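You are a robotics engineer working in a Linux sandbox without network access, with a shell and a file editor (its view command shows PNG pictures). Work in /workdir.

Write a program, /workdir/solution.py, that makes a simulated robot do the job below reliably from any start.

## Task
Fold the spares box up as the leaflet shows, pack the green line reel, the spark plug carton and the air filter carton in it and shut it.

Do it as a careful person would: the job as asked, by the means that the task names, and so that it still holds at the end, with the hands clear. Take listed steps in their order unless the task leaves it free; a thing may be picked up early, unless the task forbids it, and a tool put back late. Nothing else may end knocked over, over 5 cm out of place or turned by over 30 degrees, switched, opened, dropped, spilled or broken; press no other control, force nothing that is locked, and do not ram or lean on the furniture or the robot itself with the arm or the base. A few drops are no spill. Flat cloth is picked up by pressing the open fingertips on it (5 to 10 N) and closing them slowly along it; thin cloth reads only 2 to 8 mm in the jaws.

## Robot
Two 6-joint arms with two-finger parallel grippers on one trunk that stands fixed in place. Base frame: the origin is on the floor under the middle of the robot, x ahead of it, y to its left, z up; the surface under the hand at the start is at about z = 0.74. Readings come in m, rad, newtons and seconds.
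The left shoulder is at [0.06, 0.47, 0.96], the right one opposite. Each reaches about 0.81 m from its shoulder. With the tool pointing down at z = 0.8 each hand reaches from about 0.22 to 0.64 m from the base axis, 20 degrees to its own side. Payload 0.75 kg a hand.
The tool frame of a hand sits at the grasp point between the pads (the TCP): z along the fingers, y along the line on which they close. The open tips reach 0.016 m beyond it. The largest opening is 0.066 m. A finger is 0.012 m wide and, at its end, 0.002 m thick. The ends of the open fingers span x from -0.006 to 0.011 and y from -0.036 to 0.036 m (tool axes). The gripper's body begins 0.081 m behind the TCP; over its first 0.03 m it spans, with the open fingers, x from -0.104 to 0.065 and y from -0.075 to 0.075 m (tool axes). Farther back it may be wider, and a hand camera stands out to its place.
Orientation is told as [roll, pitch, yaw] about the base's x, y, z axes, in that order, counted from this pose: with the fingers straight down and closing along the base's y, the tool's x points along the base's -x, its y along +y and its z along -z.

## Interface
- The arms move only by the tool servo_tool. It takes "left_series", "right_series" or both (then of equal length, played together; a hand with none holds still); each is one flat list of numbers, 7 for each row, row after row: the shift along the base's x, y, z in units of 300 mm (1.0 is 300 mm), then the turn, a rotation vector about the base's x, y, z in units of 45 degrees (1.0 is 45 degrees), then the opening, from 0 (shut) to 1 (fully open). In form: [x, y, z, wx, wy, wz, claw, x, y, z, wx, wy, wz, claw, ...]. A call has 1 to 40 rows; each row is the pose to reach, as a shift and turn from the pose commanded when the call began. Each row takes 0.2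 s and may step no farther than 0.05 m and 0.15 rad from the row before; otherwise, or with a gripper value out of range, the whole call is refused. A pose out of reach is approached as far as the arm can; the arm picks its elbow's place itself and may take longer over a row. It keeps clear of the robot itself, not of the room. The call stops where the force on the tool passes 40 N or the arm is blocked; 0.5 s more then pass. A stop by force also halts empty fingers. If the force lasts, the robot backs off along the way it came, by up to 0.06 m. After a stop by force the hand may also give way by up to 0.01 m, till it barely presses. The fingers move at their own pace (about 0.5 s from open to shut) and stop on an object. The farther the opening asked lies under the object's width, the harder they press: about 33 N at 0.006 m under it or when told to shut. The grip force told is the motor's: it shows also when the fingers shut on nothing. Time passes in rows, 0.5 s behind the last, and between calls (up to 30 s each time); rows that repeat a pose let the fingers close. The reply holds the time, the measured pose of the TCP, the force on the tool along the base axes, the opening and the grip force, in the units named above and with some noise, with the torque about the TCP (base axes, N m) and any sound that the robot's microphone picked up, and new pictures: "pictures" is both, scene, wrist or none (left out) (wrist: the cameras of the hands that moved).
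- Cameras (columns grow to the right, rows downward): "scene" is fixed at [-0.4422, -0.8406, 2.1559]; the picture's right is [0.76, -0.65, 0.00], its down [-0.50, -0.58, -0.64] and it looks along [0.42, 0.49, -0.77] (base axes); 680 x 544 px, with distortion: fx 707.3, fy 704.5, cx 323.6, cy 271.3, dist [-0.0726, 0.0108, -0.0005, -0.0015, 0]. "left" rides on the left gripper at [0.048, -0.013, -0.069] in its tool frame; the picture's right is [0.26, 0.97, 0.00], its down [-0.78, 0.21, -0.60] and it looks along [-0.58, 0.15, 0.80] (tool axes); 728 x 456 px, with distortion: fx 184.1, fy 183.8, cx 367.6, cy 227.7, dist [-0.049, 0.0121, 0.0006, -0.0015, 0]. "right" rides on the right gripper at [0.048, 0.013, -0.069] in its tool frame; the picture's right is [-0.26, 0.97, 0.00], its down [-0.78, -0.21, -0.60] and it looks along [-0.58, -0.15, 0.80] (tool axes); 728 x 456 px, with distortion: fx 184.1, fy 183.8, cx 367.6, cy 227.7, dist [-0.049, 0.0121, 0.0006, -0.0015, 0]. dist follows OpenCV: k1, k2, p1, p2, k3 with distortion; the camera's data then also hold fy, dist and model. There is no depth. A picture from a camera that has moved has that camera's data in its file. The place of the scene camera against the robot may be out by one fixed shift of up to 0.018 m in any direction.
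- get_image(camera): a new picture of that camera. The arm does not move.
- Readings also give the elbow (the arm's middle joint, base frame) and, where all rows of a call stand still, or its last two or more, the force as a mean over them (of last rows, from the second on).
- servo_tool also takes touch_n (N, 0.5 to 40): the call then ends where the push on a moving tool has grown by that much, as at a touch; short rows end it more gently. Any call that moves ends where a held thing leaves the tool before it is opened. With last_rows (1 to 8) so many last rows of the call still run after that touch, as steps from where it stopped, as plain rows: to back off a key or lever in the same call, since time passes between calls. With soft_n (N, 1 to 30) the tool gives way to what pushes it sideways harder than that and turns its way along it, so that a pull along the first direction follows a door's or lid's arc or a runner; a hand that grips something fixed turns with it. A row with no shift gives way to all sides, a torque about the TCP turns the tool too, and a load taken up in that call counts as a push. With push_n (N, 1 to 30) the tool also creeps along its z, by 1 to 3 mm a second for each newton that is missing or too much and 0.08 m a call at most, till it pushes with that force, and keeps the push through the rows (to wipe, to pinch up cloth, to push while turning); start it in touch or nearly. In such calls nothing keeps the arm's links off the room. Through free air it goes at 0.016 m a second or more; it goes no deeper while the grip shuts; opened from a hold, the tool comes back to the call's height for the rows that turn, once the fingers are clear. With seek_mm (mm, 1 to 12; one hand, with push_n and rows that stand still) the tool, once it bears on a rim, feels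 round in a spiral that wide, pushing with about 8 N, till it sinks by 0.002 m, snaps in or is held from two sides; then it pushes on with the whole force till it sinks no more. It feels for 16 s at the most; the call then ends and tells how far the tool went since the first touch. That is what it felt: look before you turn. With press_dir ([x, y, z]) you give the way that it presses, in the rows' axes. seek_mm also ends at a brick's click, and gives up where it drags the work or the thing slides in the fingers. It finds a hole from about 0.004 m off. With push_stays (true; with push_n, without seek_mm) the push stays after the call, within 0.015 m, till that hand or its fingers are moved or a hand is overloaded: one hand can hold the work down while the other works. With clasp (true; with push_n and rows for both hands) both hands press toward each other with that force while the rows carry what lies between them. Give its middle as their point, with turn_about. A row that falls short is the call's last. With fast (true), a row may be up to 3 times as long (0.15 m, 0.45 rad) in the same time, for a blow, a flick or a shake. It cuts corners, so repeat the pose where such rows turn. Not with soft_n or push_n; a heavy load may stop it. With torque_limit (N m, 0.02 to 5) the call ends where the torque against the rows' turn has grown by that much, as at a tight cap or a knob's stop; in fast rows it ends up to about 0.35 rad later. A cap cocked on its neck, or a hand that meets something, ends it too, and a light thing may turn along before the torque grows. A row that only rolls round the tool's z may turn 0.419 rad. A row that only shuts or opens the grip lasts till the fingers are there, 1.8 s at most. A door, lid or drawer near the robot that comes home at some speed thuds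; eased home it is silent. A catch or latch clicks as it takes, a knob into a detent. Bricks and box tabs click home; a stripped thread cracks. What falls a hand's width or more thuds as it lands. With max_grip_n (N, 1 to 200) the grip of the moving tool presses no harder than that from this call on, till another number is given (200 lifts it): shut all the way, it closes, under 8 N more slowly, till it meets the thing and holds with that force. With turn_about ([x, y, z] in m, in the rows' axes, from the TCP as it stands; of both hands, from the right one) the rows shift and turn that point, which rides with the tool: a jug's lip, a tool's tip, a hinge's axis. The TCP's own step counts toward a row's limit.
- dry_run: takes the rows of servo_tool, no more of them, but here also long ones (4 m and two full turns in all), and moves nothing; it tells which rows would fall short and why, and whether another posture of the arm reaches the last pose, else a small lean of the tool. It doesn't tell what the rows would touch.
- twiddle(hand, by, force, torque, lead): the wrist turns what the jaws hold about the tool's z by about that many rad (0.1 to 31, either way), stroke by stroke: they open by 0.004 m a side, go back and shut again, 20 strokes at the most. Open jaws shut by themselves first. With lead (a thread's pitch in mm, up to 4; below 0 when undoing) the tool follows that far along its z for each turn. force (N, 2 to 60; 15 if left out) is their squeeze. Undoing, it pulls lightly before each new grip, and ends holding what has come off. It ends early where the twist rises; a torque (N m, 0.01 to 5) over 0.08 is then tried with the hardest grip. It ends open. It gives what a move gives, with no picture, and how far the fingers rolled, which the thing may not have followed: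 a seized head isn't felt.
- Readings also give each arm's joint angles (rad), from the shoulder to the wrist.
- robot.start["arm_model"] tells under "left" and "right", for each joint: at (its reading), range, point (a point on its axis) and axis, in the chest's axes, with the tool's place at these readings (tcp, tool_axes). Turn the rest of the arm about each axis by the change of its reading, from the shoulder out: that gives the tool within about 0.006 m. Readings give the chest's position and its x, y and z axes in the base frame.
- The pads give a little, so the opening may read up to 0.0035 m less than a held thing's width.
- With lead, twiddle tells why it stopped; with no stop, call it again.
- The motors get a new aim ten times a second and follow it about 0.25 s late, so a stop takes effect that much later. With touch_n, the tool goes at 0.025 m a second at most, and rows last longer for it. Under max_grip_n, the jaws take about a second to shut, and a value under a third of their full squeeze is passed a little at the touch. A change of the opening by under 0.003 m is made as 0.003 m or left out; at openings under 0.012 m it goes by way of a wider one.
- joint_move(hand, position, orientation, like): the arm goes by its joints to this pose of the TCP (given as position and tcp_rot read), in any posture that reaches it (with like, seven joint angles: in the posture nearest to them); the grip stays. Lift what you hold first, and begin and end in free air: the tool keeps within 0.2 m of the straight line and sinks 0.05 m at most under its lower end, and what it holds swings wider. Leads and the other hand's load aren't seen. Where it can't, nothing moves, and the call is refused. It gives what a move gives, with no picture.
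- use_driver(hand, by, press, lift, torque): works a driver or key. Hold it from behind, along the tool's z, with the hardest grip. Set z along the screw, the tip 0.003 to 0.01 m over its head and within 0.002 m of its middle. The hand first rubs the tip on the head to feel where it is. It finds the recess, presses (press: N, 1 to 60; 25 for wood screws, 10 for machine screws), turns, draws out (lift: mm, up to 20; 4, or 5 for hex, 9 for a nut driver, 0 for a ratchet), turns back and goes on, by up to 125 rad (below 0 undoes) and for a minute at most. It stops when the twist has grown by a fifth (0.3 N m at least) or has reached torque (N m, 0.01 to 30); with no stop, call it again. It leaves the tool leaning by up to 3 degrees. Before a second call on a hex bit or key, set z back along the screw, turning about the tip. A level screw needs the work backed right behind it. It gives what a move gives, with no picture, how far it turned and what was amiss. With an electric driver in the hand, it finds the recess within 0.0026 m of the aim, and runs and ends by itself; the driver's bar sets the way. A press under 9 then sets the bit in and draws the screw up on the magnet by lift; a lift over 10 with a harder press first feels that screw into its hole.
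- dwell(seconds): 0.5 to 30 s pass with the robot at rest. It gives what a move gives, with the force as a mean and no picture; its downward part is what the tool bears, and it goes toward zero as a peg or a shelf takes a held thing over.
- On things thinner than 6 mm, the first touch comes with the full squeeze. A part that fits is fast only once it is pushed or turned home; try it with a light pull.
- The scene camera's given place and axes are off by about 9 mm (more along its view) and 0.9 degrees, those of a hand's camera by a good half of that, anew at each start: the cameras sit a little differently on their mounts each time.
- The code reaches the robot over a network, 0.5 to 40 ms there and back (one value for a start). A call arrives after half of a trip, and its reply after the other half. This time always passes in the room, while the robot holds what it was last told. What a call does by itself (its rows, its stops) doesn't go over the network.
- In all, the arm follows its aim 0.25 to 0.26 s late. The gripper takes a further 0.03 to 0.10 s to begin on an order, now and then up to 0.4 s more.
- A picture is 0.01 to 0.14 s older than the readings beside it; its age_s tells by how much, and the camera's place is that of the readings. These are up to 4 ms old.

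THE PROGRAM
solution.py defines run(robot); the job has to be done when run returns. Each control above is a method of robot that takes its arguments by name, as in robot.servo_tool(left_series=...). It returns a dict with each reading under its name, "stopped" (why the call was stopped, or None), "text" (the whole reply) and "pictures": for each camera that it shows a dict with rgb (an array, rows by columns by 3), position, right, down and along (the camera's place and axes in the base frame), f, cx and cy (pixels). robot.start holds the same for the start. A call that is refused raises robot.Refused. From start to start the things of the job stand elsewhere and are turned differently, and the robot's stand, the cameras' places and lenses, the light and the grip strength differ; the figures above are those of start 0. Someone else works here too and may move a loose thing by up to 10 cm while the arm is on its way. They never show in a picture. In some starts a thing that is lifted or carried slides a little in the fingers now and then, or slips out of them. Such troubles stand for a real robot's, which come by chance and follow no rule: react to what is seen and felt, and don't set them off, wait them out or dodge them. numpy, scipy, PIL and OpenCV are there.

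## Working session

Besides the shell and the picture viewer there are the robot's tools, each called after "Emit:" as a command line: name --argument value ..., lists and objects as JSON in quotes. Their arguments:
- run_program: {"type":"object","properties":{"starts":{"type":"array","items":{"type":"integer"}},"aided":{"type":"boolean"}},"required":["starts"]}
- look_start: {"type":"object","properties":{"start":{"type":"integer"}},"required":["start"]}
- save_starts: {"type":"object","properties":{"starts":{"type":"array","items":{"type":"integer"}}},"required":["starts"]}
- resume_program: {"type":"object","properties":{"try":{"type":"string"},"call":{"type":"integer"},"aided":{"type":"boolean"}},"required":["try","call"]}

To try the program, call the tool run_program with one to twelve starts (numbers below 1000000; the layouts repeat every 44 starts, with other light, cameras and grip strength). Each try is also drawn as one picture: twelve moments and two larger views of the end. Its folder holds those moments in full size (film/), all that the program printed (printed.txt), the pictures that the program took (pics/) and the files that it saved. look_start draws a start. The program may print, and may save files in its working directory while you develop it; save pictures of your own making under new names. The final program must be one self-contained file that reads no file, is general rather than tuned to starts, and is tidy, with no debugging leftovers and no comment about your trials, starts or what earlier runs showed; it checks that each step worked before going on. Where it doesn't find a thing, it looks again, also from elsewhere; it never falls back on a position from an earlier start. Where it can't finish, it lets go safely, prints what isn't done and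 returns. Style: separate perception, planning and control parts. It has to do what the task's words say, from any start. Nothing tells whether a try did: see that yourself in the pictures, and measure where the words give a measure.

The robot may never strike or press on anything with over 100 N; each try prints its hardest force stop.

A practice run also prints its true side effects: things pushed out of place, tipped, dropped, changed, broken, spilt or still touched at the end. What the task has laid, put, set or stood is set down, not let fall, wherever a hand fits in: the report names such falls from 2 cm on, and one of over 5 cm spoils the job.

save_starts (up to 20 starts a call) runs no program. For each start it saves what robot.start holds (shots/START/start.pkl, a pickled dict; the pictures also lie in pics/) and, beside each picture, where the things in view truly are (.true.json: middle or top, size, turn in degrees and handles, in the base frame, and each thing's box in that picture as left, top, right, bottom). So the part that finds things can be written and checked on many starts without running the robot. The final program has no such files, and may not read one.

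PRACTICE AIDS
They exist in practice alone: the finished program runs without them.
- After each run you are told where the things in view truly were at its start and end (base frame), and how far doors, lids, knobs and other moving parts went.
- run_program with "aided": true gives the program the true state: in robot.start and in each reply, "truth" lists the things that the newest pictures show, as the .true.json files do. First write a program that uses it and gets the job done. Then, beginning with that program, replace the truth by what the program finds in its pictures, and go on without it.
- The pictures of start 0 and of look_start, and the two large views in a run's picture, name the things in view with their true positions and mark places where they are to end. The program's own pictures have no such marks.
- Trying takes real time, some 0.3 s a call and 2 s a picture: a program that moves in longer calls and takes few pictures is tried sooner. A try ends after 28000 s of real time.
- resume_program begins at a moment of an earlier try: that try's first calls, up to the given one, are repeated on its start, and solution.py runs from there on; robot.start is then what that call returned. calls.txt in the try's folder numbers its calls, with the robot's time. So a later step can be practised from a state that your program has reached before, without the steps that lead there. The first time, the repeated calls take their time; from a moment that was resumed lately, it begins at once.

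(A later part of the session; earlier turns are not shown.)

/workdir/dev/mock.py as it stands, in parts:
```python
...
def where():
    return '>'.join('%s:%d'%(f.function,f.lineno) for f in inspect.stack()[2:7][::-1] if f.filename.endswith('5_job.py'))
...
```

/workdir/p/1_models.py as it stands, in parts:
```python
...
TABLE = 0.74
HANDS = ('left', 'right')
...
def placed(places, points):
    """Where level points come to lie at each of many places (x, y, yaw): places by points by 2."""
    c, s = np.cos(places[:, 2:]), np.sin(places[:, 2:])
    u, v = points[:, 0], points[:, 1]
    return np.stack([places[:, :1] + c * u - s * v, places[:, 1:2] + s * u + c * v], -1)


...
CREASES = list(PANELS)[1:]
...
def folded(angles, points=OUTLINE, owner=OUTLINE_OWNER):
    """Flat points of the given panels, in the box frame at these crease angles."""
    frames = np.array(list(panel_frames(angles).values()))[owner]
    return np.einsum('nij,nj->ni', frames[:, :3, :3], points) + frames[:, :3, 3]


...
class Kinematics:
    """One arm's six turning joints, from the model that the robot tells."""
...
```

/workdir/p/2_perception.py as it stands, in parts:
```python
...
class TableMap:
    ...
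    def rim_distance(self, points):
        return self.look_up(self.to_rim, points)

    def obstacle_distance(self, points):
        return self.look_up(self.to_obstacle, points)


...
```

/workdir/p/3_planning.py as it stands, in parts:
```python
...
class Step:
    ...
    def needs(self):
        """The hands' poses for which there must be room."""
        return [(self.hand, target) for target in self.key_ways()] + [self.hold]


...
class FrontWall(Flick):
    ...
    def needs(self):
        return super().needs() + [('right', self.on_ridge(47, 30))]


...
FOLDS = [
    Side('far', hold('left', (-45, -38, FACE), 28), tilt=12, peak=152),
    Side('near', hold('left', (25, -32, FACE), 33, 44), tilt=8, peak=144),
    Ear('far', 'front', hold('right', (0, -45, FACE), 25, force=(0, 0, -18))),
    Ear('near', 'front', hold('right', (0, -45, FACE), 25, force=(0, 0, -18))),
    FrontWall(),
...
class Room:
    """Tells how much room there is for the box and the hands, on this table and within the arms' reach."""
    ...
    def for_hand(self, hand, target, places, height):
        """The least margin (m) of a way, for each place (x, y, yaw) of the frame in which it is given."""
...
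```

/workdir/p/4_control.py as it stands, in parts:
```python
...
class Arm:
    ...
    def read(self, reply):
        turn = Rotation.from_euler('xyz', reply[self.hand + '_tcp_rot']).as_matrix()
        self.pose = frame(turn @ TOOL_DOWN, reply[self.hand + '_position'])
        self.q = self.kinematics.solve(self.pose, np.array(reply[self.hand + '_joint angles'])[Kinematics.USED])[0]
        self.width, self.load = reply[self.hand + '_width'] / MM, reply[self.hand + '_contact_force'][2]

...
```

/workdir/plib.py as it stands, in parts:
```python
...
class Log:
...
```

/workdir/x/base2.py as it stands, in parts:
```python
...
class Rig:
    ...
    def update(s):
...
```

```bash
cd /workdir && cat dev/aid.py dev/mock.py dev/force_ok.py dev/split.py ed.py plib.py; cat t32.py; python3 summ.py
```

```text
# ---- development layer (never part of the final program)
import pickle, time, traceback, os, re
np.set_printoptions(precision=1, suppress=True, linewidth=200)
ALIAS={}
class D:
    t=0; n=0; ang={}; things={}; task=''; looks=[]; snaps={}; log=None; fresh=set(); rig=None; pics=0
def dlog(*a):
    print('%4d %6.1f'%(D.n,D.t),*a,file=D.log,flush=True)
def say(*a):
    dlog(*a); print(D.n,*a)
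def tname(n):
    n=n[11:]; w='far ' if n.startswith('left') else 'near ' if n.startswith('right') else ''
    if w: n=n.split(' ',1)[1]
    return w+{'front wall':'front','wall top':'top','inner wall':'inner','back wall':'back','lid flap':'flap','lid wing':'wing'}.get(n,n)
def short(n): return ''.join(w[0] for w in n.split()).upper() if ' ' in n else n
class Proxy:
    def __init__(s,r): s.r=r; s.Refused=r.Refused; s.start=r.start
    def __getattr__(s,m):
        def f(**a):
            try: r=getattr(s.r,m)(**a)
            except s.Refused as e: D.n+=1; dlog(m,'REFUSED',str(e)[:300]); raise
            D.n+=1; D.t=r.get('t',D.t); D.fresh=set(); was=dict(D.ang)
            for x in r.get('truth') or []:
                D.things[x['name']]=x
                if 'now' in x: D.ang[tname(x['name'])]=x['now']; D.fresh.add(tname(x['name']))
            src='>'.join('%s:%d'%(f.name,f.lineno) for f in traceback.extract_stack()[:-1] if f.name not in('f','call','<lambda>','run','<module>','wrapped','move','carry_out','fold') and 'solution' in f.filename)
            if m=='get_image': D.raw=r['pictures'][a['camera']]; D.pics+=1
            else:
                hs=[h for h in HANDS if h+'_series' in a or a.get('hand')==h]
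                dlog(m[:5],src[-36:],*['%s n%d w%.1f F%s'%(h[0],len(a.get(h+'_series',[]))//7,r[h+'_width']*1000,np.round(r[h+'_contact_force']))+(' tip%s'%np.round(apply(inverse(D.rig.belief.box)@D.rig.arms[h].kinematics.forward(np.array(r[h+'_joint angles'])[Kinematics.USED]+D.rig.belief.joint_error(h)),TIP)*1000) if D.rig else '') for h in hs],r.get('heard') or '',' '.join('%s=%.0f'%(short(k),v) for k,v in D.ang.items() if abs(v-was.get(k,0))>.7))
                if r['stopped']: say('STOP',src[-30:],r['stopped'][11:85])
                if r.get('heard'): say('heard',r['heard'])
                for l in r['text'].split('\n'):
                    if 'out of reach' in l: say('REACH',src[-40:],l[:200])
                if PEEK and re.search(PEEK,src):
                    before=dict(D.ang); fresh=set()
                    for c in PEEKCAM or hs[-1:] or ['right']:
                        p=s.get_image(camera=c)['pictures'][c]['rgb'][...,::-1]; cv2.imwrite('peek%03d_%s.jpg'%(D.n,c),p if c=='scene' else p[::-1,::-1]); fresh|=D.fresh
                    dlog('   peek',true_box(),' '.join('%s=%.0f'%(short(k),D.ang[k]) for k in CREASES if k in fresh and abs(D.ang[k]-before.get(k,0))>.7))
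            return r
        return f
def true_box():
    x=D.things.get('spares box'); return None if x is None else (*x['centre'][:2],(x['yaw']+360)%360-180,x['tilt'])
_picture=Rig.picture
def picture(s,hand):
    v=_picture(s,hand); p=dict(D.raw); p['rgb']=cv2.imencode('.png',np.ascontiguousarray(p['rgb']))[1]
    v.rec=dict(n=D.n,hand=hand,q=v.q,pic=p,ang=dict(D.ang),fresh=set(D.fresh),box=true_box(),things={k:x for k,x in D.things.items() if k in SIZES},task=D.task,
               belief=(s.belief.mean.copy(),s.belief.cov.copy()),arms={h:(a.q,a.width) for h,a in s.arms.items()})
    D.looks.append(('pic',v.rec)); return v
Rig.picture=picture
_track=track_box
def track_box(belief,views,table,outcomes=(),*more,**kw):
    rec=dict(ns=[v.rec['n'] for v in views],prior=(belief.mean.copy(),belief.cov.copy()),outcomes=list(outcomes),task=D.task,more=(more,kw)); D.looks.append(('look',rec))
    fresh=set().union(*[v.rec['fresh'] for v in views])
    if outcomes and not set(outcomes[0])<=fresh:
        n=D.n; D.rig.robot.get_image(camera='scene'); fresh|=D.fresh
    rec['ang']=dict(D.ang); rec['fresh']=fresh; rec['box']=true_box()
    try: b=_track(belief,views,table,outcomes,*more,**kw)
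    except Trouble:
        say('LOST',true_box(),belief.place,' '.join('%s %.0f/%.0f'%(short(k),belief.angles[k],D.ang[k]) for k in fresh if abs(belief.angles[k]-D.ang[k])>4))
        if not CHEAT: raise
        b=belief.copy(); b.expect_angles({k:D.ang[k] for k in fresh},1); T=true_box(); b.expect_place((*T[:2],np.radians(T[2])))
        for v in views: b.fit(v)
    rec['post']=(b.mean.copy(),b.cov.copy()); T=true_box()
    if T:
        e=np.r_[(b.place[:2]-T[:2])*1000,(np.degrees(b.place[2])-T[2]+180)%360-180]
        bad={k for k in fresh if abs(b.angles[k]-D.ang[k])>(6 if not outcomes or k not in outcomes[0] else 4)}
        dlog('look',''.join(v.camera.hand[0] for v in views),T,'err',e,' '.join('%s %.0f/%.0f'%(short(k),b.angles[k],D.ang[k]) for k in CREASES if k in fresh and(abs(b.angles[k]-D.ang[k])>2.5 or outcomes and k in outcomes[0])))
        bad2={k for k in bad if abs(b.angles[k]-D.ang[k])>15 and outcomes and k in outcomes[0]}
        if bad2 or np.abs(e[:2]).max()>20 or abs(e[2])>5: say('off',np.round(e),' '.join('%s %.0f/%.0f'%(short(k),b.angles[k],D.ang[k]) for k in bad2))
        if CHEAT and bad: b.expect_angles({k:D.ang[k] for k in bad},1)
    return b
_drag=Job.drag
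def drag(s,place):
    _drag(s,place); say('drag to %.3f %.3f %.0f'%(*place[:2],np.degrees(place[2])),'err',np.round((s.rig.belief.place-place)*(1000,1000,57.3)))
Job.drag=drag
def snapshot(job):
    r=job.rig
    return pickle.dumps(dict(n=D.n,t=D.t,start=D.start,ang=D.ang,things=D.things,arms={h:{k:v for k,v in a.__dict__.items() if k!='kinematics'} for h,a in r.arms.items()},
        cams={h:(c.mount,c.table_tint) for h,c in r.cameras.items()},belief=(r.belief.mean,r.belief.cov),table=r.table and r.table.__dict__,clicks=r.clicks,holder=r.holder,
        job={k:v for k,v in job.__dict__.items() if k not in('rig','room','folds')}))
def restore(job,S):
    for a in S['arms'].values(): a['sag']=np.clip(a['sag'],Arm.SAG-Arm.SAG_RANGE,Arm.SAG+Arm.SAG_RANGE)
    r=job.rig; D.n,D.t,D.ang,D.things=S['n'],S['t'],S['ang'],S['things']; r.clicks=S['clicks']; r.holder=S.get('holder'); job.__dict__.update(S['job'])
    for h in HANDS: r.arms[h].__dict__.update(S['arms'][h]); r.cameras[h].mount,r.cameras[h].table_tint=S['cams'][h]
    r.belief.mean,r.belief.cov=S['belief']; r.table=TableMap.__new__(TableMap); r.table.__dict__.update(S['table']); job.room=Room(r.table,{h:a.kinematics for h,a in r.arms.items()})
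def run(robot):
    D.log=open('dev.txt','w'); robot=Proxy(robot); S=None; D.looks=[]; D.snaps={}; D.n=0; D.ang={}; D.things={}
    if RESUME:
        snaps={k:pickle.loads(v) for k,v in pickle.load(open('/workdir/runs/%s/snaps.pkl'%RESUME,'rb')).items()}; t=robot.start.get('t')
        first=min(snaps,key=lambda k:abs(snaps[k]['t']-t)) if t is not None else FIRST; S=snaps[first]; print('resumed',first,S['t'],t); robot.start=S['start']
    D.start={k:v for k,v in robot.start.items() if k!='pictures'}; D.start['pictures']={h:{k:v for k,v in p.items() if k!='rgb'} for h,p in robot.start['pictures'].items()}
    job=Job(robot); D.rig=job.rig
    if S: restore(job,S)
    def wrap(name,action):
        def wrapped(tries):
            D.task=name; D.snaps[name,tries]=snapshot(job); dlog('==',name,tries); n,t=D.n,D.t; before=dict(D.ang)
            if STOP and STOP in name: raise SystemExit
            try: action(tries)
            except Trouble as e:
                say('TROUBLE',name[-14:],tries,str(e)[:60],'>'.join('%s:%d'%(f.name,f.lineno) for f in traceback.extract_tb(e.__traceback__)[2:])[-60:])
                if HALT: raise SystemExit
                raise
            finally:
                T=true_box()
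                say('%s@%d %ds'%(name.replace('folding the ','').replace('packing the ','')[:14],n,D.t-t),'%.3f %.3f %.0f'%T[:3] if T else '',' '.join('%s=%.0f'%(short(k),v) for k,v in D.ang.items() if abs(v-before.get(k,0))>2.5))
        return name,wrapped
    tasks=[wrap(*t) for t in job.tasks()]
    if S: tasks=tasks[[n for n,_ in tasks].index(ALIAS.get(first[0],first[0])):]
    try: job.carry_out(tasks)
    except SystemExit: pass
    finally:
        D.snaps['end',0]=snapshot(job); pickle.dump(D.snaps,open('snaps.pkl','wb')); pickle.dump(D.looks,open('looks.pkl','wb'))
        say('END t=%d pics=%d'%(D.t,D.pics))
exec(open('plib.py').read())
import inspect
class FakeRobot:
    class Refused(Exception): pass
    def __init__(s,i): s.start=tools.start(i)
def where():
    return '>'.join('%s:%d'%(f.function,f.lineno) for f in inspect.stack()[2:7][::-1] if f.filename.endswith('5_job.py'))
class MockRig(Rig):
    rows=0; calls=0; pics=0; notes=None; pending=None
    def note(s,k,v,lim):
        if v<lim:
            key=(s.task,k,where()); s.notes[key]=min(s.notes.get(key,1),v)
    def call(s,method,hands,**a):
        s.calls+=1
        if method=='servo_tool':
            for h in HANDS:
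                if h+'_series' in a:
                    R=np.array(a[h+'_series']).reshape(-1,7); P=np.r_[np.zeros((1,7)),R]
                    d=np.linalg.norm(np.diff(P[:,:3],axis=0),axis=1).max()*.3
                    t=max(np.linalg.norm(rotvec(rot(x[3:6]*np.pi/4)@rot(y[3:6]*np.pi/4).T)) for x,y in zip(P[1:],P))
                    s.note('step',.05-d,0); s.note('turn',.15-t,0); s.note('open',min(R[:,6].min(),1-R[:,6].max()),0)
                    arm=s.arms[h]
                    if inspect.stack()[1].function=='lift':
                        arm.q=arm.kinematics.solve(frame(origin=R[-1,:3]*.3)@arm.kinematics.forward(arm.q),arm.q)[0]
                    elif not (h==s.holder and s.holding): arm.q=arm.aim
                    arm.pose=arm.kinematics.forward(arm.q); arm.width=arm.opening
            s.rows+=len(R)+2.5
        if method=='dwell': s.rows+=a['seconds']*5
    def jump(s,hand,q):
        super().jump(hand,q); a=s.arms[hand]; a.q=q; a.pose=a.kinematics.forward(q); s.rows+=4
    def picture(s,h): s.pics+=1
    def look(s,*hands,outcomes=(),credit=0):
        s.pics+=len(hands)
        if s.pending and outcomes: s.belief.expect_angles(s.pending)
        return []
    def set_fingers(s,hand,width,rows=3,**o):
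        super().set_fingers(hand,width,rows,**o)
        if width==0 and 'push_n' not in o: s.arms[hand].width=s.held or (8 if o.get('max_grip_n')==10 else 3)
        return s.arms[hand].width
    held=0; free=False; holding=False
    def move(s,ways,base=None,step=30,turn=.11,free=False,**o):
        s.free=free; s.holding='hold' in o; super().move(ways,base,step,turn,free,**o)
        if s.held: s.arms['left'].width=s.held
    def keep_apart(s,paths,count):
        inward=np.cross(UP,OUTLINE_ALONG); card=apply(s.belief.box,np.concatenate([folded(s.belief.angles,OUTLINE+inward*d*MM)[::2] for d in(0,15)])); card=np.c_[card,np.full(len(card),FACE*MM)]
        for row in range(count):
            B={}
            for h in HANDS:
                arm=s.arms[h]; q,w=paths[h][row] if h in paths else (arm.q,arm.width); B[h]=S=arm_spheres(arm.kinematics,q,w)
                if h not in paths: continue
                xo,zo=S[:,0]-.165,S[:,2]-.835; s.note(h+' bench',(np.where(zo>0,np.hypot(np.maximum(xo,0),zo),xo)-S[:,3])[:-7].min(),.008)
                s.note(h+' body-table',(S[FINGER_SPHERES:,2]-S[FINGER_SPHERES:,3]).min()-TABLE,.004)
                foot=S[:,:2]-np.outer(S[:,2]-TABLE,(.55,0)); m=(S[:,0]>.42)&(foot[:,0]>.36)&(S[:,2]-S[:,3]<TABLE+.27)
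                s.note(h+' leaflet',np.where(m,s.table.obstacle_distance(foot)-S[:,3],1).min(),.002)
                s.note(h+' roll',3.05-abs(q[5]),0)
                s.note(h+' reach',.6-np.linalg.norm(S[-8,:3]-arm.kinematics.shoulder),0)
                s.note(h+' body-card',clearance(S[FINGER_SPHERES:],card),.002)
                if s.free:
                    s.note(h+' finger-card',clearance(S[:FINGER_SPHERES],card),-.0005)
                    o=[apply(T,spare_corners(n)) for n,T in s.job.spares.items() if n!=s.job.moving]
                    o=np.concatenate(o); s.note(h+' spare',clearance(S,np.c_[o,np.zeros(len(o))]),.002)
            s.note('hands',clearance(B['left'],B['right']),.004)
class MockJob(Job):
    moving=None
    def __init__(s,i):
        super().__init__(FakeRobot(i)); s.i=i; s.rig.__class__=MockRig; s.rig.notes={}; s.rig.job=s; s.ev=[]
    def survey(s,tries):
        b,M,S=pickle.load(open('/tmp/map%d.pkl'%s.i,'rb')); T=tools.truth(s.i)
        S={n:level_frame(*T[n]['centre'][:2],np.radians(T[n]['yaw']),TABLE) if n in T else S[n] for n in SIZES}
        b.mean[3:]=0; M.free[:int((.45-.1)/M.CELL)]=1; M.free[:,int((.1+.66)/M.CELL):]=1; M.update_obstacles()
        s.rig.belief,s.rig.table,s.spares=b,M,S; s.room=Room(M,{h:a.kinematics for h,a in s.rig.arms.items()})
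        for h in HANDS:
            a=s.rig.arms[h]; s.rig.jump(h,a.kinematics.posture(survey_way(h,1).pose,a.q)[0])
    def spot_spares(s,views,names=SLOTS): return list(names)
    def flick(s,step):
        s.rig.pending={'front':0,'top':4,'inner':20} if isinstance(step,FrontWall) else {step.crease:15}
        super().flick(step)
    def fold(s,steps,tries):
        s.step=steps[0]; super().fold(steps,tries)
    def bend(s,step,tries):
        super().bend(step,tries); s.rig.belief.expect_angles(step.result)
    def swing_ear(s,step,tries):
        super().swing_ear(step,tries); s.rig.belief.expect_angles(step.result)
    def raise_back(s,step,tries):
        super().raise_back(step,tries); s.rig.belief.expect_angles(step.result)
    def check(s,step): s.rig.pending=step.result; super().check(step); s.rig.pending=None
    def drag(s,place):
        s.ev.append('drag(%s %.3f %.3f %.0f)'%(s.rig.task[12:],*place[:2],np.degrees(place[2]))); super().drag(place)
    def carry(s,name,*a):
        s.moving=name; r=super().carry(name,*a); s.moving=None
        s.ev.append('%s(%s)'%(name.split()[1],'%.2f %.2f'%tuple(s.spares[name][:2,3]) if r else 'NO')); return r
    def pick_up(s,name,carry): s.rig.held=carry.size; super().pick_up(name,carry)
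    def put_down(s,name,carry,h): super().put_down(name,carry,h); s.rig.held=0
if __name__=='__main__':
  import traceback
  for i in map(int,sys.argv[1:]):
    j=MockJob(i); t=time.time()
    try:
        for n,a in j.tasks(): j.rig.task=n; a(0)
    except Trouble as e: print('  TROUBLE',j.rig.task,e,[f'{f.name}:{f.lineno}' for f in traceback.extract_tb(e.__traceback__)][2:])
    print(i,'cpu %.0f sim %.0f s pics %d calls %d'%(time.time()-t,j.rig.rows/5,j.rig.pics,j.rig.calls),' '.join(j.ev))
    for k,v in j.rig.notes.items(): print('    %-28s %-18s %6.1f %s'%(k[0],k[1],v*1000,k[2]))
_check=Job.check
def check(s,step):
    try: _check(s,step)
    except Trouble as e:
        if 'sprang' not in str(e) or all(k in D.looks[-1][1]['fresh'] for k in step.least): raise
        say('FORCED',e); s.rig.belief.expect_angles(step.result)
Job.check=check
_move=Rig.move
def move(s,ways,*a,**k):
    src=[f.name for f in traceback.extract_stack()]
    if re.search(SPLIT[0],src[-2]) and len(ways)==1 and len(*ways.values())>SPLIT[1]:
        (h,W),=ways.items()
        for i in range(0,len(W),SPLIT[1]): piece(s,{h:W[i:i+SPLIT[1]]},*a,**k)
    else: _move(s,ways,*a,**k)
def piece(s,*a,**k): _move(s,*a,**k)
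Rig.move=move
P='p/3_planning.py'; C='p/4_control.py'; J='p/5_job.py'; M='p/1_models.py'; V='p/2_perception.py'; A='dev/aid.py'
def sub(f,a,b):
    s=open(f).read(); assert s.count(a)==1,(f,a,s.count(a)); open(f,'w').write(s.replace(a,b))
def span(f,a,b,new):
    s=open(f).read(); i=s.index(a); j=s.index(b,i+1); open(f,'w').write(s[:i]+new+s[j:])
import glob,tools,time,pickle,sys
for _f in sorted(glob.glob('/workdir/p/[1-9]*.py')): exec(compile(open(_f).read(),_f,'exec'))
np.set_printoptions(precision=1,suppress=True,linewidth=200)
def startviews(s):
    out={}
    for h in HANDS:
        k=Kinematics(s,h); T=frame(Rotation.from_euler('xyz',s[h+'_tcp_rot']).as_matrix()@TOOL_DOWN,s[h+'_position']); q=k.solve(T,np.array(s[h+'_joint angles'])[k.USED])[0]
        c=Camera(h,k,s['pictures'][h],T); v=View(s['pictures'][h],c,q); v.share=c.calibrate([v]); out[h]=v
    return out
def overlay(v,b):
    im=v.colour[...,::-1].astype(np.uint8).copy(); P=apply(b.box_in_camera(v),folded(b.angles)); 
    for p in v.project(P[P[:,2]>.02]): 
        if abs(p).max()<2000: cv2.circle(im,tuple(np.round(p*4).astype(int)),3,(255,0,255),-1,shift=2)
    return im[::-1,::-1].copy()
class Log:
    def __init__(s,run):
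        s.dir=sorted(glob.glob('/workdir/runs/%s*'%run))[0]; L=pickle.load(open(s.dir+'/looks.pkl','rb')); s.pics={r['n']:r for k,r in L if k=='pic'}; s.looks=[r for k,r in L if k=='look']
        s.snaps={k:pickle.loads(v) for k,v in pickle.load(open(s.dir+'/snaps.pkl','rb')).items()}; S=s.snaps['end',0]; st=S['start']; s.cams={}
        for h in HANDS:
            T=frame(Rotation.from_euler('xyz',st[h+'_tcp_rot']).as_matrix()@TOOL_DOWN,st[h+'_position']); c=s.cams[h]=Camera(h,Kinematics(st,h),st['pictures'][h],T); c.mount,c.table_tint=S['cams'][h]
        if S['table']: s.table=TableMap.__new__(TableMap); s.table.__dict__.update(S['table'])
    def view(s,n):
        r=s.pics[n]; p=dict(r['pic']); p['rgb']=cv2.imdecode(p['rgb'],1); v=View(p,s.cams[r['hand']],r['q']); v.rec=r; return v
    def belief(s,pair):
        b=Belief(); b.mean,b.cov=pair[0].copy(),pair[1].copy(); return b
    def look(s,n): return [l for l in s.looks if n in l['ns']][0]
exec(open('plib.py').read())
ims=[]
for i in map(int,sys.argv[1:]):
    b,M,S=pickle.load(open('/tmp/map%d.pkl'%i,'rb'))
    im=np.zeros((*M.SHAPE,3),np.uint8); im[M.top>0]=(90,140,90); im[(M.to_obstacle<0)&(M.top>0)]=(0,0,200)
    c=np.round((apply(b.box,folded(b.angles))[:,:2]-M.CORNER)/M.CELL).astype(int); im[c[:,0],c[:,1]]=(150,200,240)
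    for n,T in S.items():
        c=np.round((T[:2,3]-M.CORNER)/M.CELL).astype(int); cv2.circle(im,(int(c[1]),int(c[0])),5,(255,255,0),1)
    for x in np.arange(.2,.8,.1): im[int((x-.1)/M.CELL),::4]=255
    for y in np.arange(-.6,.5,.2): im[::4,int((y+.66)/M.CELL)]=255
    im=cv2.resize(im[::-1,::-1],None,fx=1.6,fy=1.6,interpolation=cv2.INTER_NEAREST); cv2.putText(im,str(i),(4,18),0,.6,(0,255,255),2); ims.append(im)
cv2.imwrite('v/a.png',tools.grid(ims,3))
0 box 0.33,-0.17,0.741 0 0.23,0.17 0.31,0.19 0.42,0.14 L 0.62,-0.18 | [ 48.  12. -69.] f184 (456, 728) sc [-0.4 -0.8  2.2] 707 Ly0.18 Ry-0.10 -0.47 0.9599
1 box 0.39,-0.22,0.741 -18 0.29,0.06 0.41,0.10 0.50,0.07 L 0.64,-0.23 | [ 48.  14. -70.] f184 (456, 728) sc [-0.  -0.1  1.7] 681 Ly0.13 Ry-0.20 -0.47 0.9601
2 box 0.46,-0.16,0.741 13 0.35,0.19 0.46,0.20 0.53,0.20 L - | [ 47.  13. -70.] f184 (456, 728) sc [0.1 0.9 1.6] 707 Ly0.12 Ry-0.09 -0.47 0.9601
3 box 0.39,-0.12,0.741 -14 0.26,0.18 0.36,0.14 0.45,0.20 L - | [ 47.  12. -68.] f184 (456, 728) sc [ 0.2 -0.7  1.5] 570 Ly0.15 Ry-0.11 -0.47 0.96
4 box 0.34,-0.10,0.741 13 0.26,0.16 0.34,0.19 0.42,0.15 L - | [ 49.  13. -70.] f184 (456, 728) sc [ 0.1 -1.   1.6] 707 Ly0.14 Ry-0.10 -0.47 0.9599
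5 box 0.39,-0.16,0.741 -13 0.27,0.21 0.40,0.19 0.47,0.13 L - | [ 48.  13. -69.] f184 (456, 728) sc [-0.4 -0.8  1.6] 707 Ly0.12 Ry-0.18 -0.47 0.9602
6 box 0.39,-0.12,0.741 -20 0.28,0.15 0.36,0.17 0.49,0.15 L - | [ 48.  14. -69.] f184 (456, 728) sc [-0.4  0.5  1.6] 707 Ly0.14 Ry-0.15 -0.47 0.96
7 box 0.44,-0.12,0.741 -10 0.31,0.16 0.46,0.10 0.52,0.15 L - | [ 48.  12. -70.] f184 (456, 728) sc [0.  0.4 1.5] 618 Ly0.20 Ry-0.11 -0.47 0.96
8 box 0.42,-0.16,0.741 11 0.35,0.20 0.45,0.17 0.54,0.20 L - | [ 48.  12. -69.] f184 (456, 728) sc [ 0.3 -0.8  1.4] 584 Ly0.17 Ry-0.14 -0.47 0.9598
9 box 0.37,-0.20,0.741 4 0.29,0.11 0.37,0.15 0.46,0.12 L - | [ 48.  12. -70.] f184 (456, 728) sc [-0.1  0.3  1.5] 707 Ly0.08 Ry-0.24 -0.47 0.96
10 box 0.33,-0.23,0.741 -8 0.24,0.12 0.33,0.11 0.40,0.08 L 0.60,-0.23 | [ 48.  13. -69.] f184 (456, 728) sc [-0.2  0.3  1.5] 625 Ly0.08 Ry-0.18 -0.47 0.96
11 box 0.33,-0.07,0.741 -10 0.23,0.14 0.34,0.21 0.44,0.18 L - | [ 48.  12. -69.] f184 (456, 728) sc [-0.5 -0.7  1.6] 707 Ly0.18 Ry-0.08 -0.47 0.96
12 box 0.41,-0.18,0.741 7 0.31,0.11 0.40,0.14 0.46,0.08 L - | [ 47.  12. -69.] f184 (456, 728) sc [-0.2  0.7  1.6] 707 Ly0.19 Ry-0.20 -0.47 0.9599
13 box 0.38,-0.20,0.741 -13 0.28,0.15 0.37,0.10 0.46,0.10 L 0.64,-0.17 | [ 47.  12. -70.] f184 (456, 728) sc [-0.1  0.3  1.5] 658 Ly0.15 Ry-0.19 -0.47 0.9598
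14 box 0.48,-0.18,0.741 11 0.39,0.09 0.50,0.06 0.59,0.06 L - | [ 48.  13. -69.] f184 (456, 728) sc [0.  0.7 1.8] 575 Ly0.77 Ry-0.16 -0.47 0.9598
15 box 0.49,-0.14,0.741 -4 0.36,0.17 0.50,0.16 0.57,0.15 L - | [ 49.  13. -69.] f184 (456, 728) sc [ 0.4 -0.8  1.4] 557 Ly0.21 Ry-0.12 -0.47 0.96
16 box 0.37,-0.25,0.741 14 0.31,0.04 0.39,0.03 0.46,0.04 L - | [ 47.  14. -70.] f184 (456, 728) sc [ 0.3 -0.9  1.4] 596 Ly0.09 Ry-0.22 -0.47 0.96
17 box 0.49,-0.26,0.741 4 0.36,0.05 0.46,0.11 0.59,0.07 L - | [ 48.  13. -69.] f184 (456, 728) sc [ 0.3 -1.2  1.6] 707 Ly0.06 Ry-0.34 -0.47 0.96
18 box 0.38,-0.14,0.741 10 0.29,0.16 0.36,0.17 0.48,0.14 L - | [ 49.  13. -70.] f184 (456, 728) sc [ 0.1 -1.   1.6] 707 Ly0.13 Ry-0.11 -0.47 0.9601
19 box 0.38,-0.13,0.741 12 0.26,0.17 0.41,0.17 0.47,0.20 L - | [ 47.  12. -69.] f184 (456, 728) sc [ 0.1 -0.8  1.4] 707 Ly0.22 Ry-0.11 -0.47 0.9599
20 box 0.39,-0.23,0.741 -22 0.30,0.05 0.36,0.06 0.44,0.07 L - | [ 47.  13. -69.] f184 (456, 728) sc [ 0.3 -0.8  1.5] 560 Ly0.04 Ry-0.23 -0.47 0.96
21 box 0.40,-0.12,0.741 6 0.28,0.14 0.39,0.14 0.48,0.14 L - | [ 49.  12. -70.] f184 (456, 728) sc [ 0.2 -0.7  1.4] 601 Ly0.15 Ry-0.08 -0.47 0.9601
22 box 0.35,-0.21,0.741 1 0.26,0.12 0.36,0.16 0.43,0.14 L 0.62,-0.20 | [ 49.  13. -69.] f184 (456, 728) sc [-0.3  0.8  2.1] 707 Ly0.14 Ry-0.20 -0.47 0.9601
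23 box 0.50,-0.16,0.741 -13 0.39,0.13 0.47,0.15 0.58,0.12 L - | [ 47.  13. -69.] f184 (456, 728) sc [ 0.4 -0.6  1.6] 532 Ly0.11 Ry-0.15 -0.47 0.9601
24 box 0.43,-0.12,0.741 -28 0.37,0.13 0.46,0.14 0.53,0.10 L - | [ 48.  12. -69.] f184 (456, 728) sc [ 0.4 -0.8  1.4] 599 Ly0.12 Ry-0.14 -0.47 0.9599
25 box 0.46,-0.14,0.741 3 0.32,0.10 0.41,0.12 0.53,0.11 L - | [ 48.  13. -70.] f184 (456, 728) sc [-0.4 -0.8  1.6] 707 Ly0.15 Ry-0.13 -0.47 0.96
26 box 0.39,-0.19,0.741 178 0.31,0.16 0.38,0.15 0.45,0.16 L - | [ 47.  14. -70.] f184 (456, 728) sc [ 0.1 -1.1  1.5] 707 Ly0.10 Ry-0.13 -0.47 0.9599
27 box 0.40,-0.08,0.741 -14 0.31,0.16 0.36,0.16 0.48,0.16 L - | [ 48.  12. -69.] f184 (456, 728) sc [-0.6 -1.1  1.7] 707 Ly0.21 Ry-0.10 -0.47 0.9599
28 box 0.41,-0.16,0.741 -12 0.27,0.16 0.37,0.20 0.46,0.16 L - | [ 48.  13. -69.] f184 (456, 728) sc [-0.2  0.3  1.5] 707 Ly0.23 Ry-0.11 -0.47 0.9599
29 box 0.32,-0.15,0.741 11 0.26,0.12 0.33,0.11 0.44,0.08 L 0.61,-0.23 | [ 48.  12. -69.] f184 (456, 728) sc [-1.  -1.2  2.1] 707 Ly0.09 Ry-0.22 -0.47 0.96
30 box 0.35,-0.16,0.741 9 0.22,0.15 0.34,0.19 0.44,0.19 L 0.60,-0.16 | [ 47.  12. -69.] f184 (456, 728) sc [-0.2  0.3  1.5] 707 Ly0.25 Ry-0.13 -0.47 0.96
31 box 0.45,-0.17,0.741 -4 0.34,0.14 0.46,0.12 0.54,0.11 L - | [ 47.  13. -70.] f184 (456, 728) sc [-0.   0.4  1.4] 680 Ly0.20 Ry-0.11 -0.47 0.9601
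32 box 0.39,-0.20,0.741 -17 0.27,0.10 0.39,0.10 0.46,0.04 L - | [ 48.  12. -69.] f184 (456, 728) sc [-0.1  0.2  1.5] 700 Ly0.09 Ry-0.25 -0.47 0.9599
33 box 0.39,-0.28,0.741 -166 0.27,0.04 0.35,0.08 0.49,0.05 L - | [ 47.  13. -70.] f184 (456, 728) sc [ 0.1 -0.8  1.5] 691 Ly0.01 Ry-0.32 -0.47 0.96
34 box 0.35,-0.17,0.741 -7 0.24,0.09 0.33,0.12 0.43,0.13 L 0.60,-0.24 | [ 47.  13. -69.] f184 (456, 728) sc [-0.3  0.5  1.7] 707 Ly0.15 Ry-0.12 -0.47 0.9599
35 box 0.50,-0.17,0.741 7 0.36,0.16 0.51,0.17 0.57,0.14 L - | [ 47.  12. -69.] f184 (456, 728) sc [ 0.3 -0.7  1.6] 559 Ly0.14 Ry-0.13 -0.47 0.9601
36 box 0.45,-0.13,0.741 -21 0.32,0.11 0.45,0.12 0.51,0.09 L - | [ 47.  12. -69.] f184 (456, 728) sc [ 0.  -0.7  1.3] 574 Ly0.14 Ry-0.13 -0.47 0.96
37 box 0.46,-0.14,0.741 1 0.34,0.12 0.46,0.10 0.53,0.15 L - | [ 47.  13. -70.] f184 (456, 728) sc [-0.1  0.4  1.3] 707 Ly0.14 Ry-0.14 -0.47 0.9598
38 box 0.44,-0.17,0.741 -10 0.34,0.12 0.42,0.12 0.50,0.14 L - | [ 48.  12. -69.] f184 (456, 728) sc [-0.  -0.8  1.8] 707 Ly0.12 Ry-0.18 -0.47 0.9602
39 box 0.38,-0.15,0.741 -17 0.26,0.14 0.40,0.09 0.48,0.14 L - | [ 48.  13. -69.] f184 (456, 728) sc [-0.3  0.7  2.1] 707 Ly0.22 Ry-0.11 -0.47 0.96
40 box 0.41,-0.24,0.741 10 0.33,0.08 0.45,0.08 0.52,0.04 L - | [ 47.  13. -69.] f184 (456, 728) sc [-0.3 -1.   1.6] 707 Ly0.09 Ry-0.29 -0.47 0.96
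41 box 0.33,-0.12,0.741 -6 0.23,0.11 0.30,0.10 0.44,0.15 L 0.59,-0.16 | [ 48.  12. -69.] f184 (456, 728) sc [-0.1  0.5  1.3] 707 Ly0.21 Ry-0.14 -0.47 0.96
42 box 0.39,-0.08,0.741 -18 0.31,0.14 0.39,0.15 0.46,0.19 L - | [ 48.  12. -69.] f184 (456, 728) sc [0.  0.4 1.5] 673 Ly0.22 Ry-0.12 -0.47 0.96
43 box 0.38,-0.15,0.741 5 0.31,0.20 0.39,0.14 0.48,0.14 L 0.65,-0.16 | [ 48.  12. -69.] f184 (456, 728) sc [-0.2  0.3  1.4] 683 Ly0.28 Ry-0.14 -0.47 0.9601
44 box 0.33,-0.17,0.741 0 0.23,0.17 0.31,0.19 0.42,0.14 L 0.62,-0.18 | [ 48.  12. -70.] f184 (456, 728) sc [-0.   0.4  1.6] 588 Ly0.24 Ry-0.13 -0.47 0.96
45 box 0.39,-0.22,0.741 -18 0.29,0.06 0.41,0.10 0.50,0.07 L - | [ 48.  12. -70.] f184 (456, 728) sc [-0.2 -0.9  1.6] 707 Ly0.12 Ry-0.16 -0.47 0.96
48 box 0.34,-0.10,0.741 13 0.26,0.16 0.34,0.19 0.42,0.15 L - | [ 49.  13. -69.] f184 (456, 728) sc [-0.3  0.4  1.3] 707 Ly0.18 Ry-0.13 -0.47 0.9599
88 box 0.33,-0.17,0.741 0 0.23,0.17 0.31,0.19 0.42,0.14 L 0.62,-0.18 | [ 49.  13. -70.] f184 (456, 728) sc [-0.3 -0.7  1.8] 707 Ly0.15 Ry-0.10 -0.47 0.9599
92 box 0.34,-0.10,0.741 13 0.26,0.16 0.34,0.19 0.42,0.15 L - | [ 47.  13. -69.] f184 (456, 728) sc [-0.3  0.3  1.5] 707 Ly0.29 Ry-0.10 -0.47 0.96
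```

```bash
cd /workdir && sed -i 's/np.arange(.2,.8,.1)/np.arange(.2,.75,.1)/' t32.py && python3 t32.py 14 15 17 23 35 26 33 4 8
```

```text
(no output)
```

View /workdir/v/a.png

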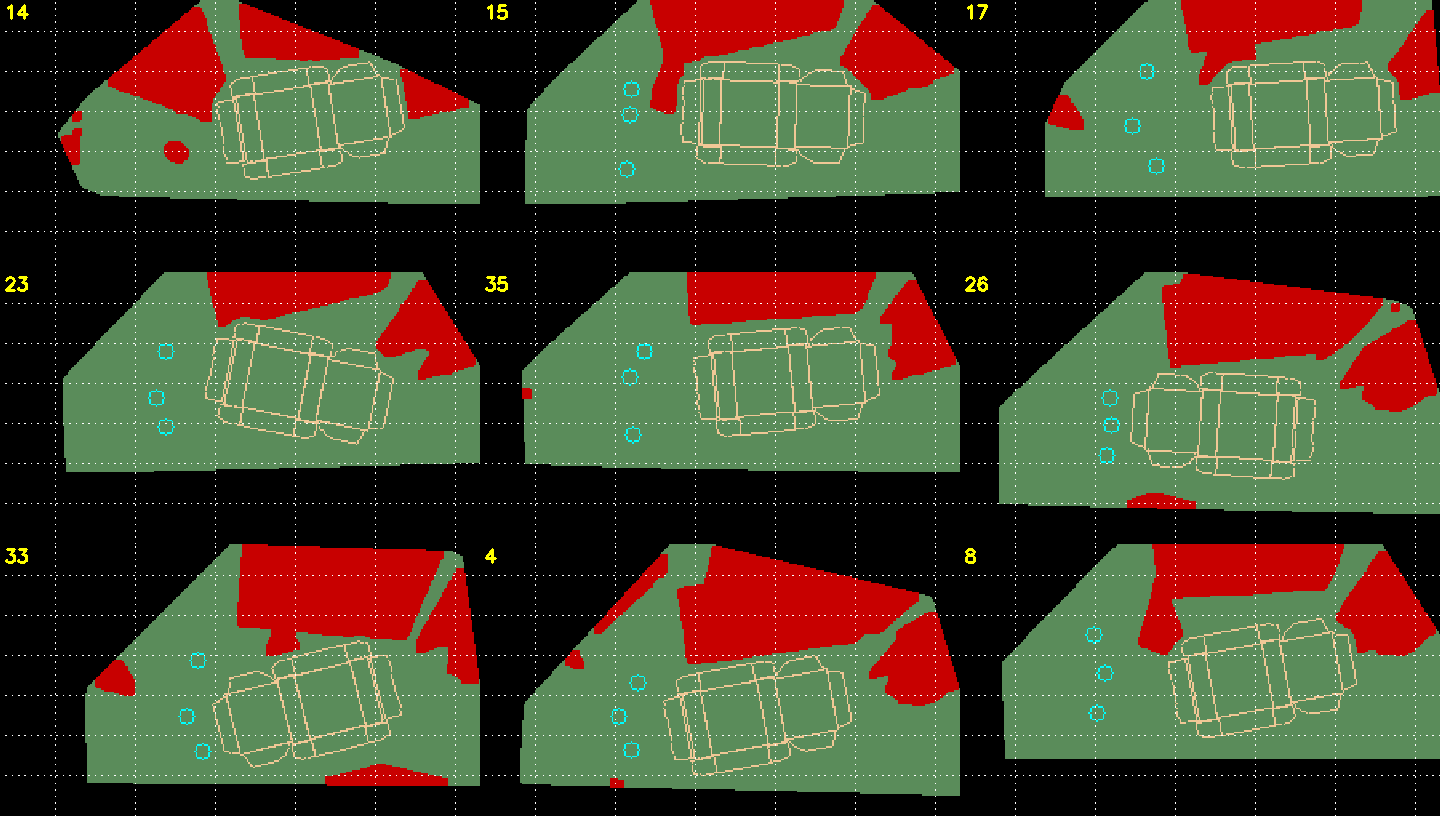

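```bash
cd /workdir && cat > t33.py <<'EOF'
exec(open('plib.py').read())
import sys
run=Log('076_start14'); S=run.snaps
print([k for k in S])
st=S['end',0]['start']; K={h:Kinematics(st,h) for h in HANDS}; room=Room(run.table,K)
angles=dict.fromkeys(CREASES,0.)
for s in FOLDS[:-1]: angles.update(s.result)
step=FOLDS[-1]
for place in ((.40,-.1,0),(.40,-.05,0),(.40,0,0),(.40,.03,0),(.38,0,0)):
    P=np.array([place]); card=folded(angles)[::5]; xy=placed(P,card)
    print(place,'obst %.0f rim %.0f'%(1000*np.where(xy[...,0]>.3,room.table.obstacle_distance(xy),1).min(),1000*room.table.rim_distance(xy).min()),[int(1000*room.for_hand(*n,P,TABLE)[0]) for n in step.needs()])
M=run.table
im=np.zeros((*M.SHAPE,3),np.uint8); im[M.top>0]=(90,140,90); im[(M.to_obstacle<0)&(M.top>0)]=(0,0,200)
for x in np.arange(.2,.75,.1): im[int((x-.1)/M.CELL),::4]=255
for y in np.arange(-.6,.5,.2): im[::4,int((y+.66)/M.CELL)]=255
cv2.imwrite('v/a.png',cv2.resize(im[::-1,::-1],None,fx=3,fy=3,interpolation=cv2.INTER_NEAREST))
EOF
python3 t33.py; grep -a "drag\|^.* ==" runs/076_start14/dev.txt | grep -av "servo\|joint" | head -40; cat runs/076_start14/printed.txt | head -50
```

```text
[('finding the box and the spares', 0), ('making room for the box', 0), ('folding the far side', 0), ('folding the near side', 0), ('folding the far front ear', 0), ('folding the near front ear', 0), ('folding the front', 0), ('folding the front', 1), ('folding the far back ear', 0), ('folding the far back ear', 1), ('folding the far back ear', 2), ('folding the near back ear', 0), ('folding the near back ear', 1), ('folding the far wing', 0), ('folding the near wing', 0), ('folding the flap', 0), ('folding the back', 0), ('packing the air filter carton', 0), ('packing the air filter carton', 1), ('packing the air filter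 carton', 2), ('packing the air filter carton', 3), ('end', 0)]
(0.4, -0.1, 0) obst 160 rim 32 [118, 102, 153, 156, 87, 154, 52]
(0.4, -0.05, 0) obst 160 rim 32 [118, 67, 153, 156, 122, 154, 89]
(0.4, 0, 0) obst 162 rim 32 [118, 30, 153, 153, 146, 132, 123]
(0.4, 0.03, 0) obst 164 rim 32 [118, 6, 153, 134, 146, 112, 143]
(0.38, 0, 0) obst 182 rim 12 [98, 42, 133, 137, 127, 134, 136]
   0    0.0 == finding the box and the spares 0
  10    8.6 == making room for the box 0
  74  105.4 == folding the far side 0
  90  125.8 drag to 0.420 -0.070 -4 err [ 18. -32.   4.]
 105  142.0 drag to 0.420 -0.070 -4 err [ 3. -5.  1.]
 134  195.2 == folding the near side 0
 149  214.3 drag to 0.425 0.040 8 err [ 12. -11.  -1.]
 178  266.9 == folding the far front ear 0
 194  286.6 drag to 0.415 0.030 12 err [ 9. -1. -2.]
 213  325.2 == folding the near front ear 0
 233  366.1 == folding the front 0
 263  415.6 == folding the front 1
 283  436.0 drag to 0.395 0.030 6 err [3. 5. 3.]
 315  485.0 == folding the far back ear 0
 331  505.5 drag to 0.400 -0.080 8 err [-3. -2.  2.]
 350  538.0 == folding the far back ear 1
 373  573.7 == folding the far back ear 2
 397  618.9 == folding the near back ear 0
 421  666.4 == folding the near back ear 1
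 425  668.2 == folding the far wing 0
 441  690.8 drag to 0.425 0.070 -2 err [ -6. -15.   7.]
 456  709.5 drag to 0.425 0.070 -2 err [ 0. -3.  2.]
 484  762.8 == folding the near wing 0
 512  816.4 == folding the flap 0
 539  862.4 == folding the back 0
 555  883.9 drag to 0.395 -0.100 0 err [18. 17. -5.]
 580  940.5 == packing the air filter carton 0
 653 1062.5 == packing the air filter carton 1
 725 1185.7 == packing the air filter carton 2
 788 1274.8 == packing the air filter carton 3
10 finding the bo@0 8s 0.477 -0.182 11 
74 making room fo@10 96s 0.477 -0.182 11 
90 drag to 0.420 -0.070 -4 err [ 18. -32.   4.]
105 drag to 0.420 -0.070 -4 err [ 3. -5.  1.]
134 far side@74 89s 0.419 -0.067 -5 FS=82
149 drag to 0.425 0.040 8 err [ 12. -11.  -1.]
178 near side@134 71s 0.431 0.030 7 NFE=-8 NS=84 NBE=-8
194 drag to 0.415 0.030 12 err [ 9. -1. -2.]
213 far front ear@178 58s 0.423 0.030 10 FFE=86
233 near front ear@213 40s 0.424 0.035 10 NFE=87
250 off [ 4. -2.  1.] front 6/1 inner 20/33
252 off [ 4. -2. -0.] inner 20/33
256 STOP roll_front:1744 stopped in row 29 (left hand): the held thing left the tool; the commanded pose is now the measured 
256 TROUBLE folding the front 0 stopped in row 29 (left hand): the held thing left the tool; the commanded pose is now the measured one fold:1684>roll_front:1744>move:1377>call:1340
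256 front@233 38s 0.425 0.029 8 inner=122 top=21 front=90 FFE=90 FS=85
267 off [ 2. -7.  0.] front 39/48 top 17/6
269 off [ 2. -7. -0.] front 39/48 top 17/6
271 off [ 1. -5. -0.] front 40/48 top 16/6
283 off [ 1.  2. -0.] top 16/6
283 drag to 0.395 0.030 6 err [3. 5. 3.]
285 off [ 1.  1. -0.] top 16/6
291 off [ 3.  0. -0.] top 16/6
306 heard click, click
315 off [ 3. -1. -0.] inner 90/100 top 90/78
315 front@263 69s 0.396 0.030 9 inner=100 NS=89 top=78 front=90 FFE=90 FS=89
317 off [ 2. -0. -0.] inner 90/100 top 90/78
319 off [ 2. -0. -0.] inner 90/100 top 90/78
331 off [ 2. -1. -0.] inner 90/100 top 90/78
331 drag to 0.400 -0.080 8 err [-3. -2.  2.]
333 off [ 2. -0. -0.] inner 90/100 top 90/78
339 off [-0.  1.  0.] FFE 83/90 inner 90/100 top 90/78
343 TROUBLE folding the far back ear 0 an ear is not between the fingers fold:1684>swing_ear:1730
343 far back ear@315 39s 0.396 -0.082 9 
354 off [2. 1. 1.] FFE 83/90 inner 90/101 top 90/78
356 off [2. 0. 1.] FFE 83/90 inner 90/101 top 90/78
362 off [1. 1. 0.] FFE 83/90 inner 90/101 top 90/78
366 TROUBLE folding the far back ear 1 an ear is not between the fingers fold:1684>swing_ear:1730
366 far back ear@350 21s 0.397 -0.084 9 
377 off [ 2.  0. -0.] FFE 83/90 inner 90/101 top 90/78
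379 off [ 2.  0. -0.] FFE 83/90 inner 90/101 top 89/78 NFE 83/90
385 off [2. 2. 0.] FFE 83/90 inner 90/101 top 90/78
397 off [ 1.  1. -0.] FFE 83/90 inner 90/101 top 90/78
397 far back ear@373 45s 0.396 -0.087 8 FS=92 FBE=93
399 off [ 2. -0. -0.] FFE 83/90 inner 90/101 top 89/78
405 off [1. 1. 0.] FFE 83/90 inner 90/101 top 89/78
417 off [ 2. -1.  1.] inner 90/101 top 90/78 NBE 2/95
417 TROUBLE folding the near back ear 0 the near back ear sprang back fold:1686>check:1692
417 near back ear@397 42s 0.393 -0.091 9 NBE=95
425 off [ 2. -2.  1.] inner 90/101 NFE 83/90 top 90/78
425 near back ear@421 1s 0.393 -0.091 9 
```

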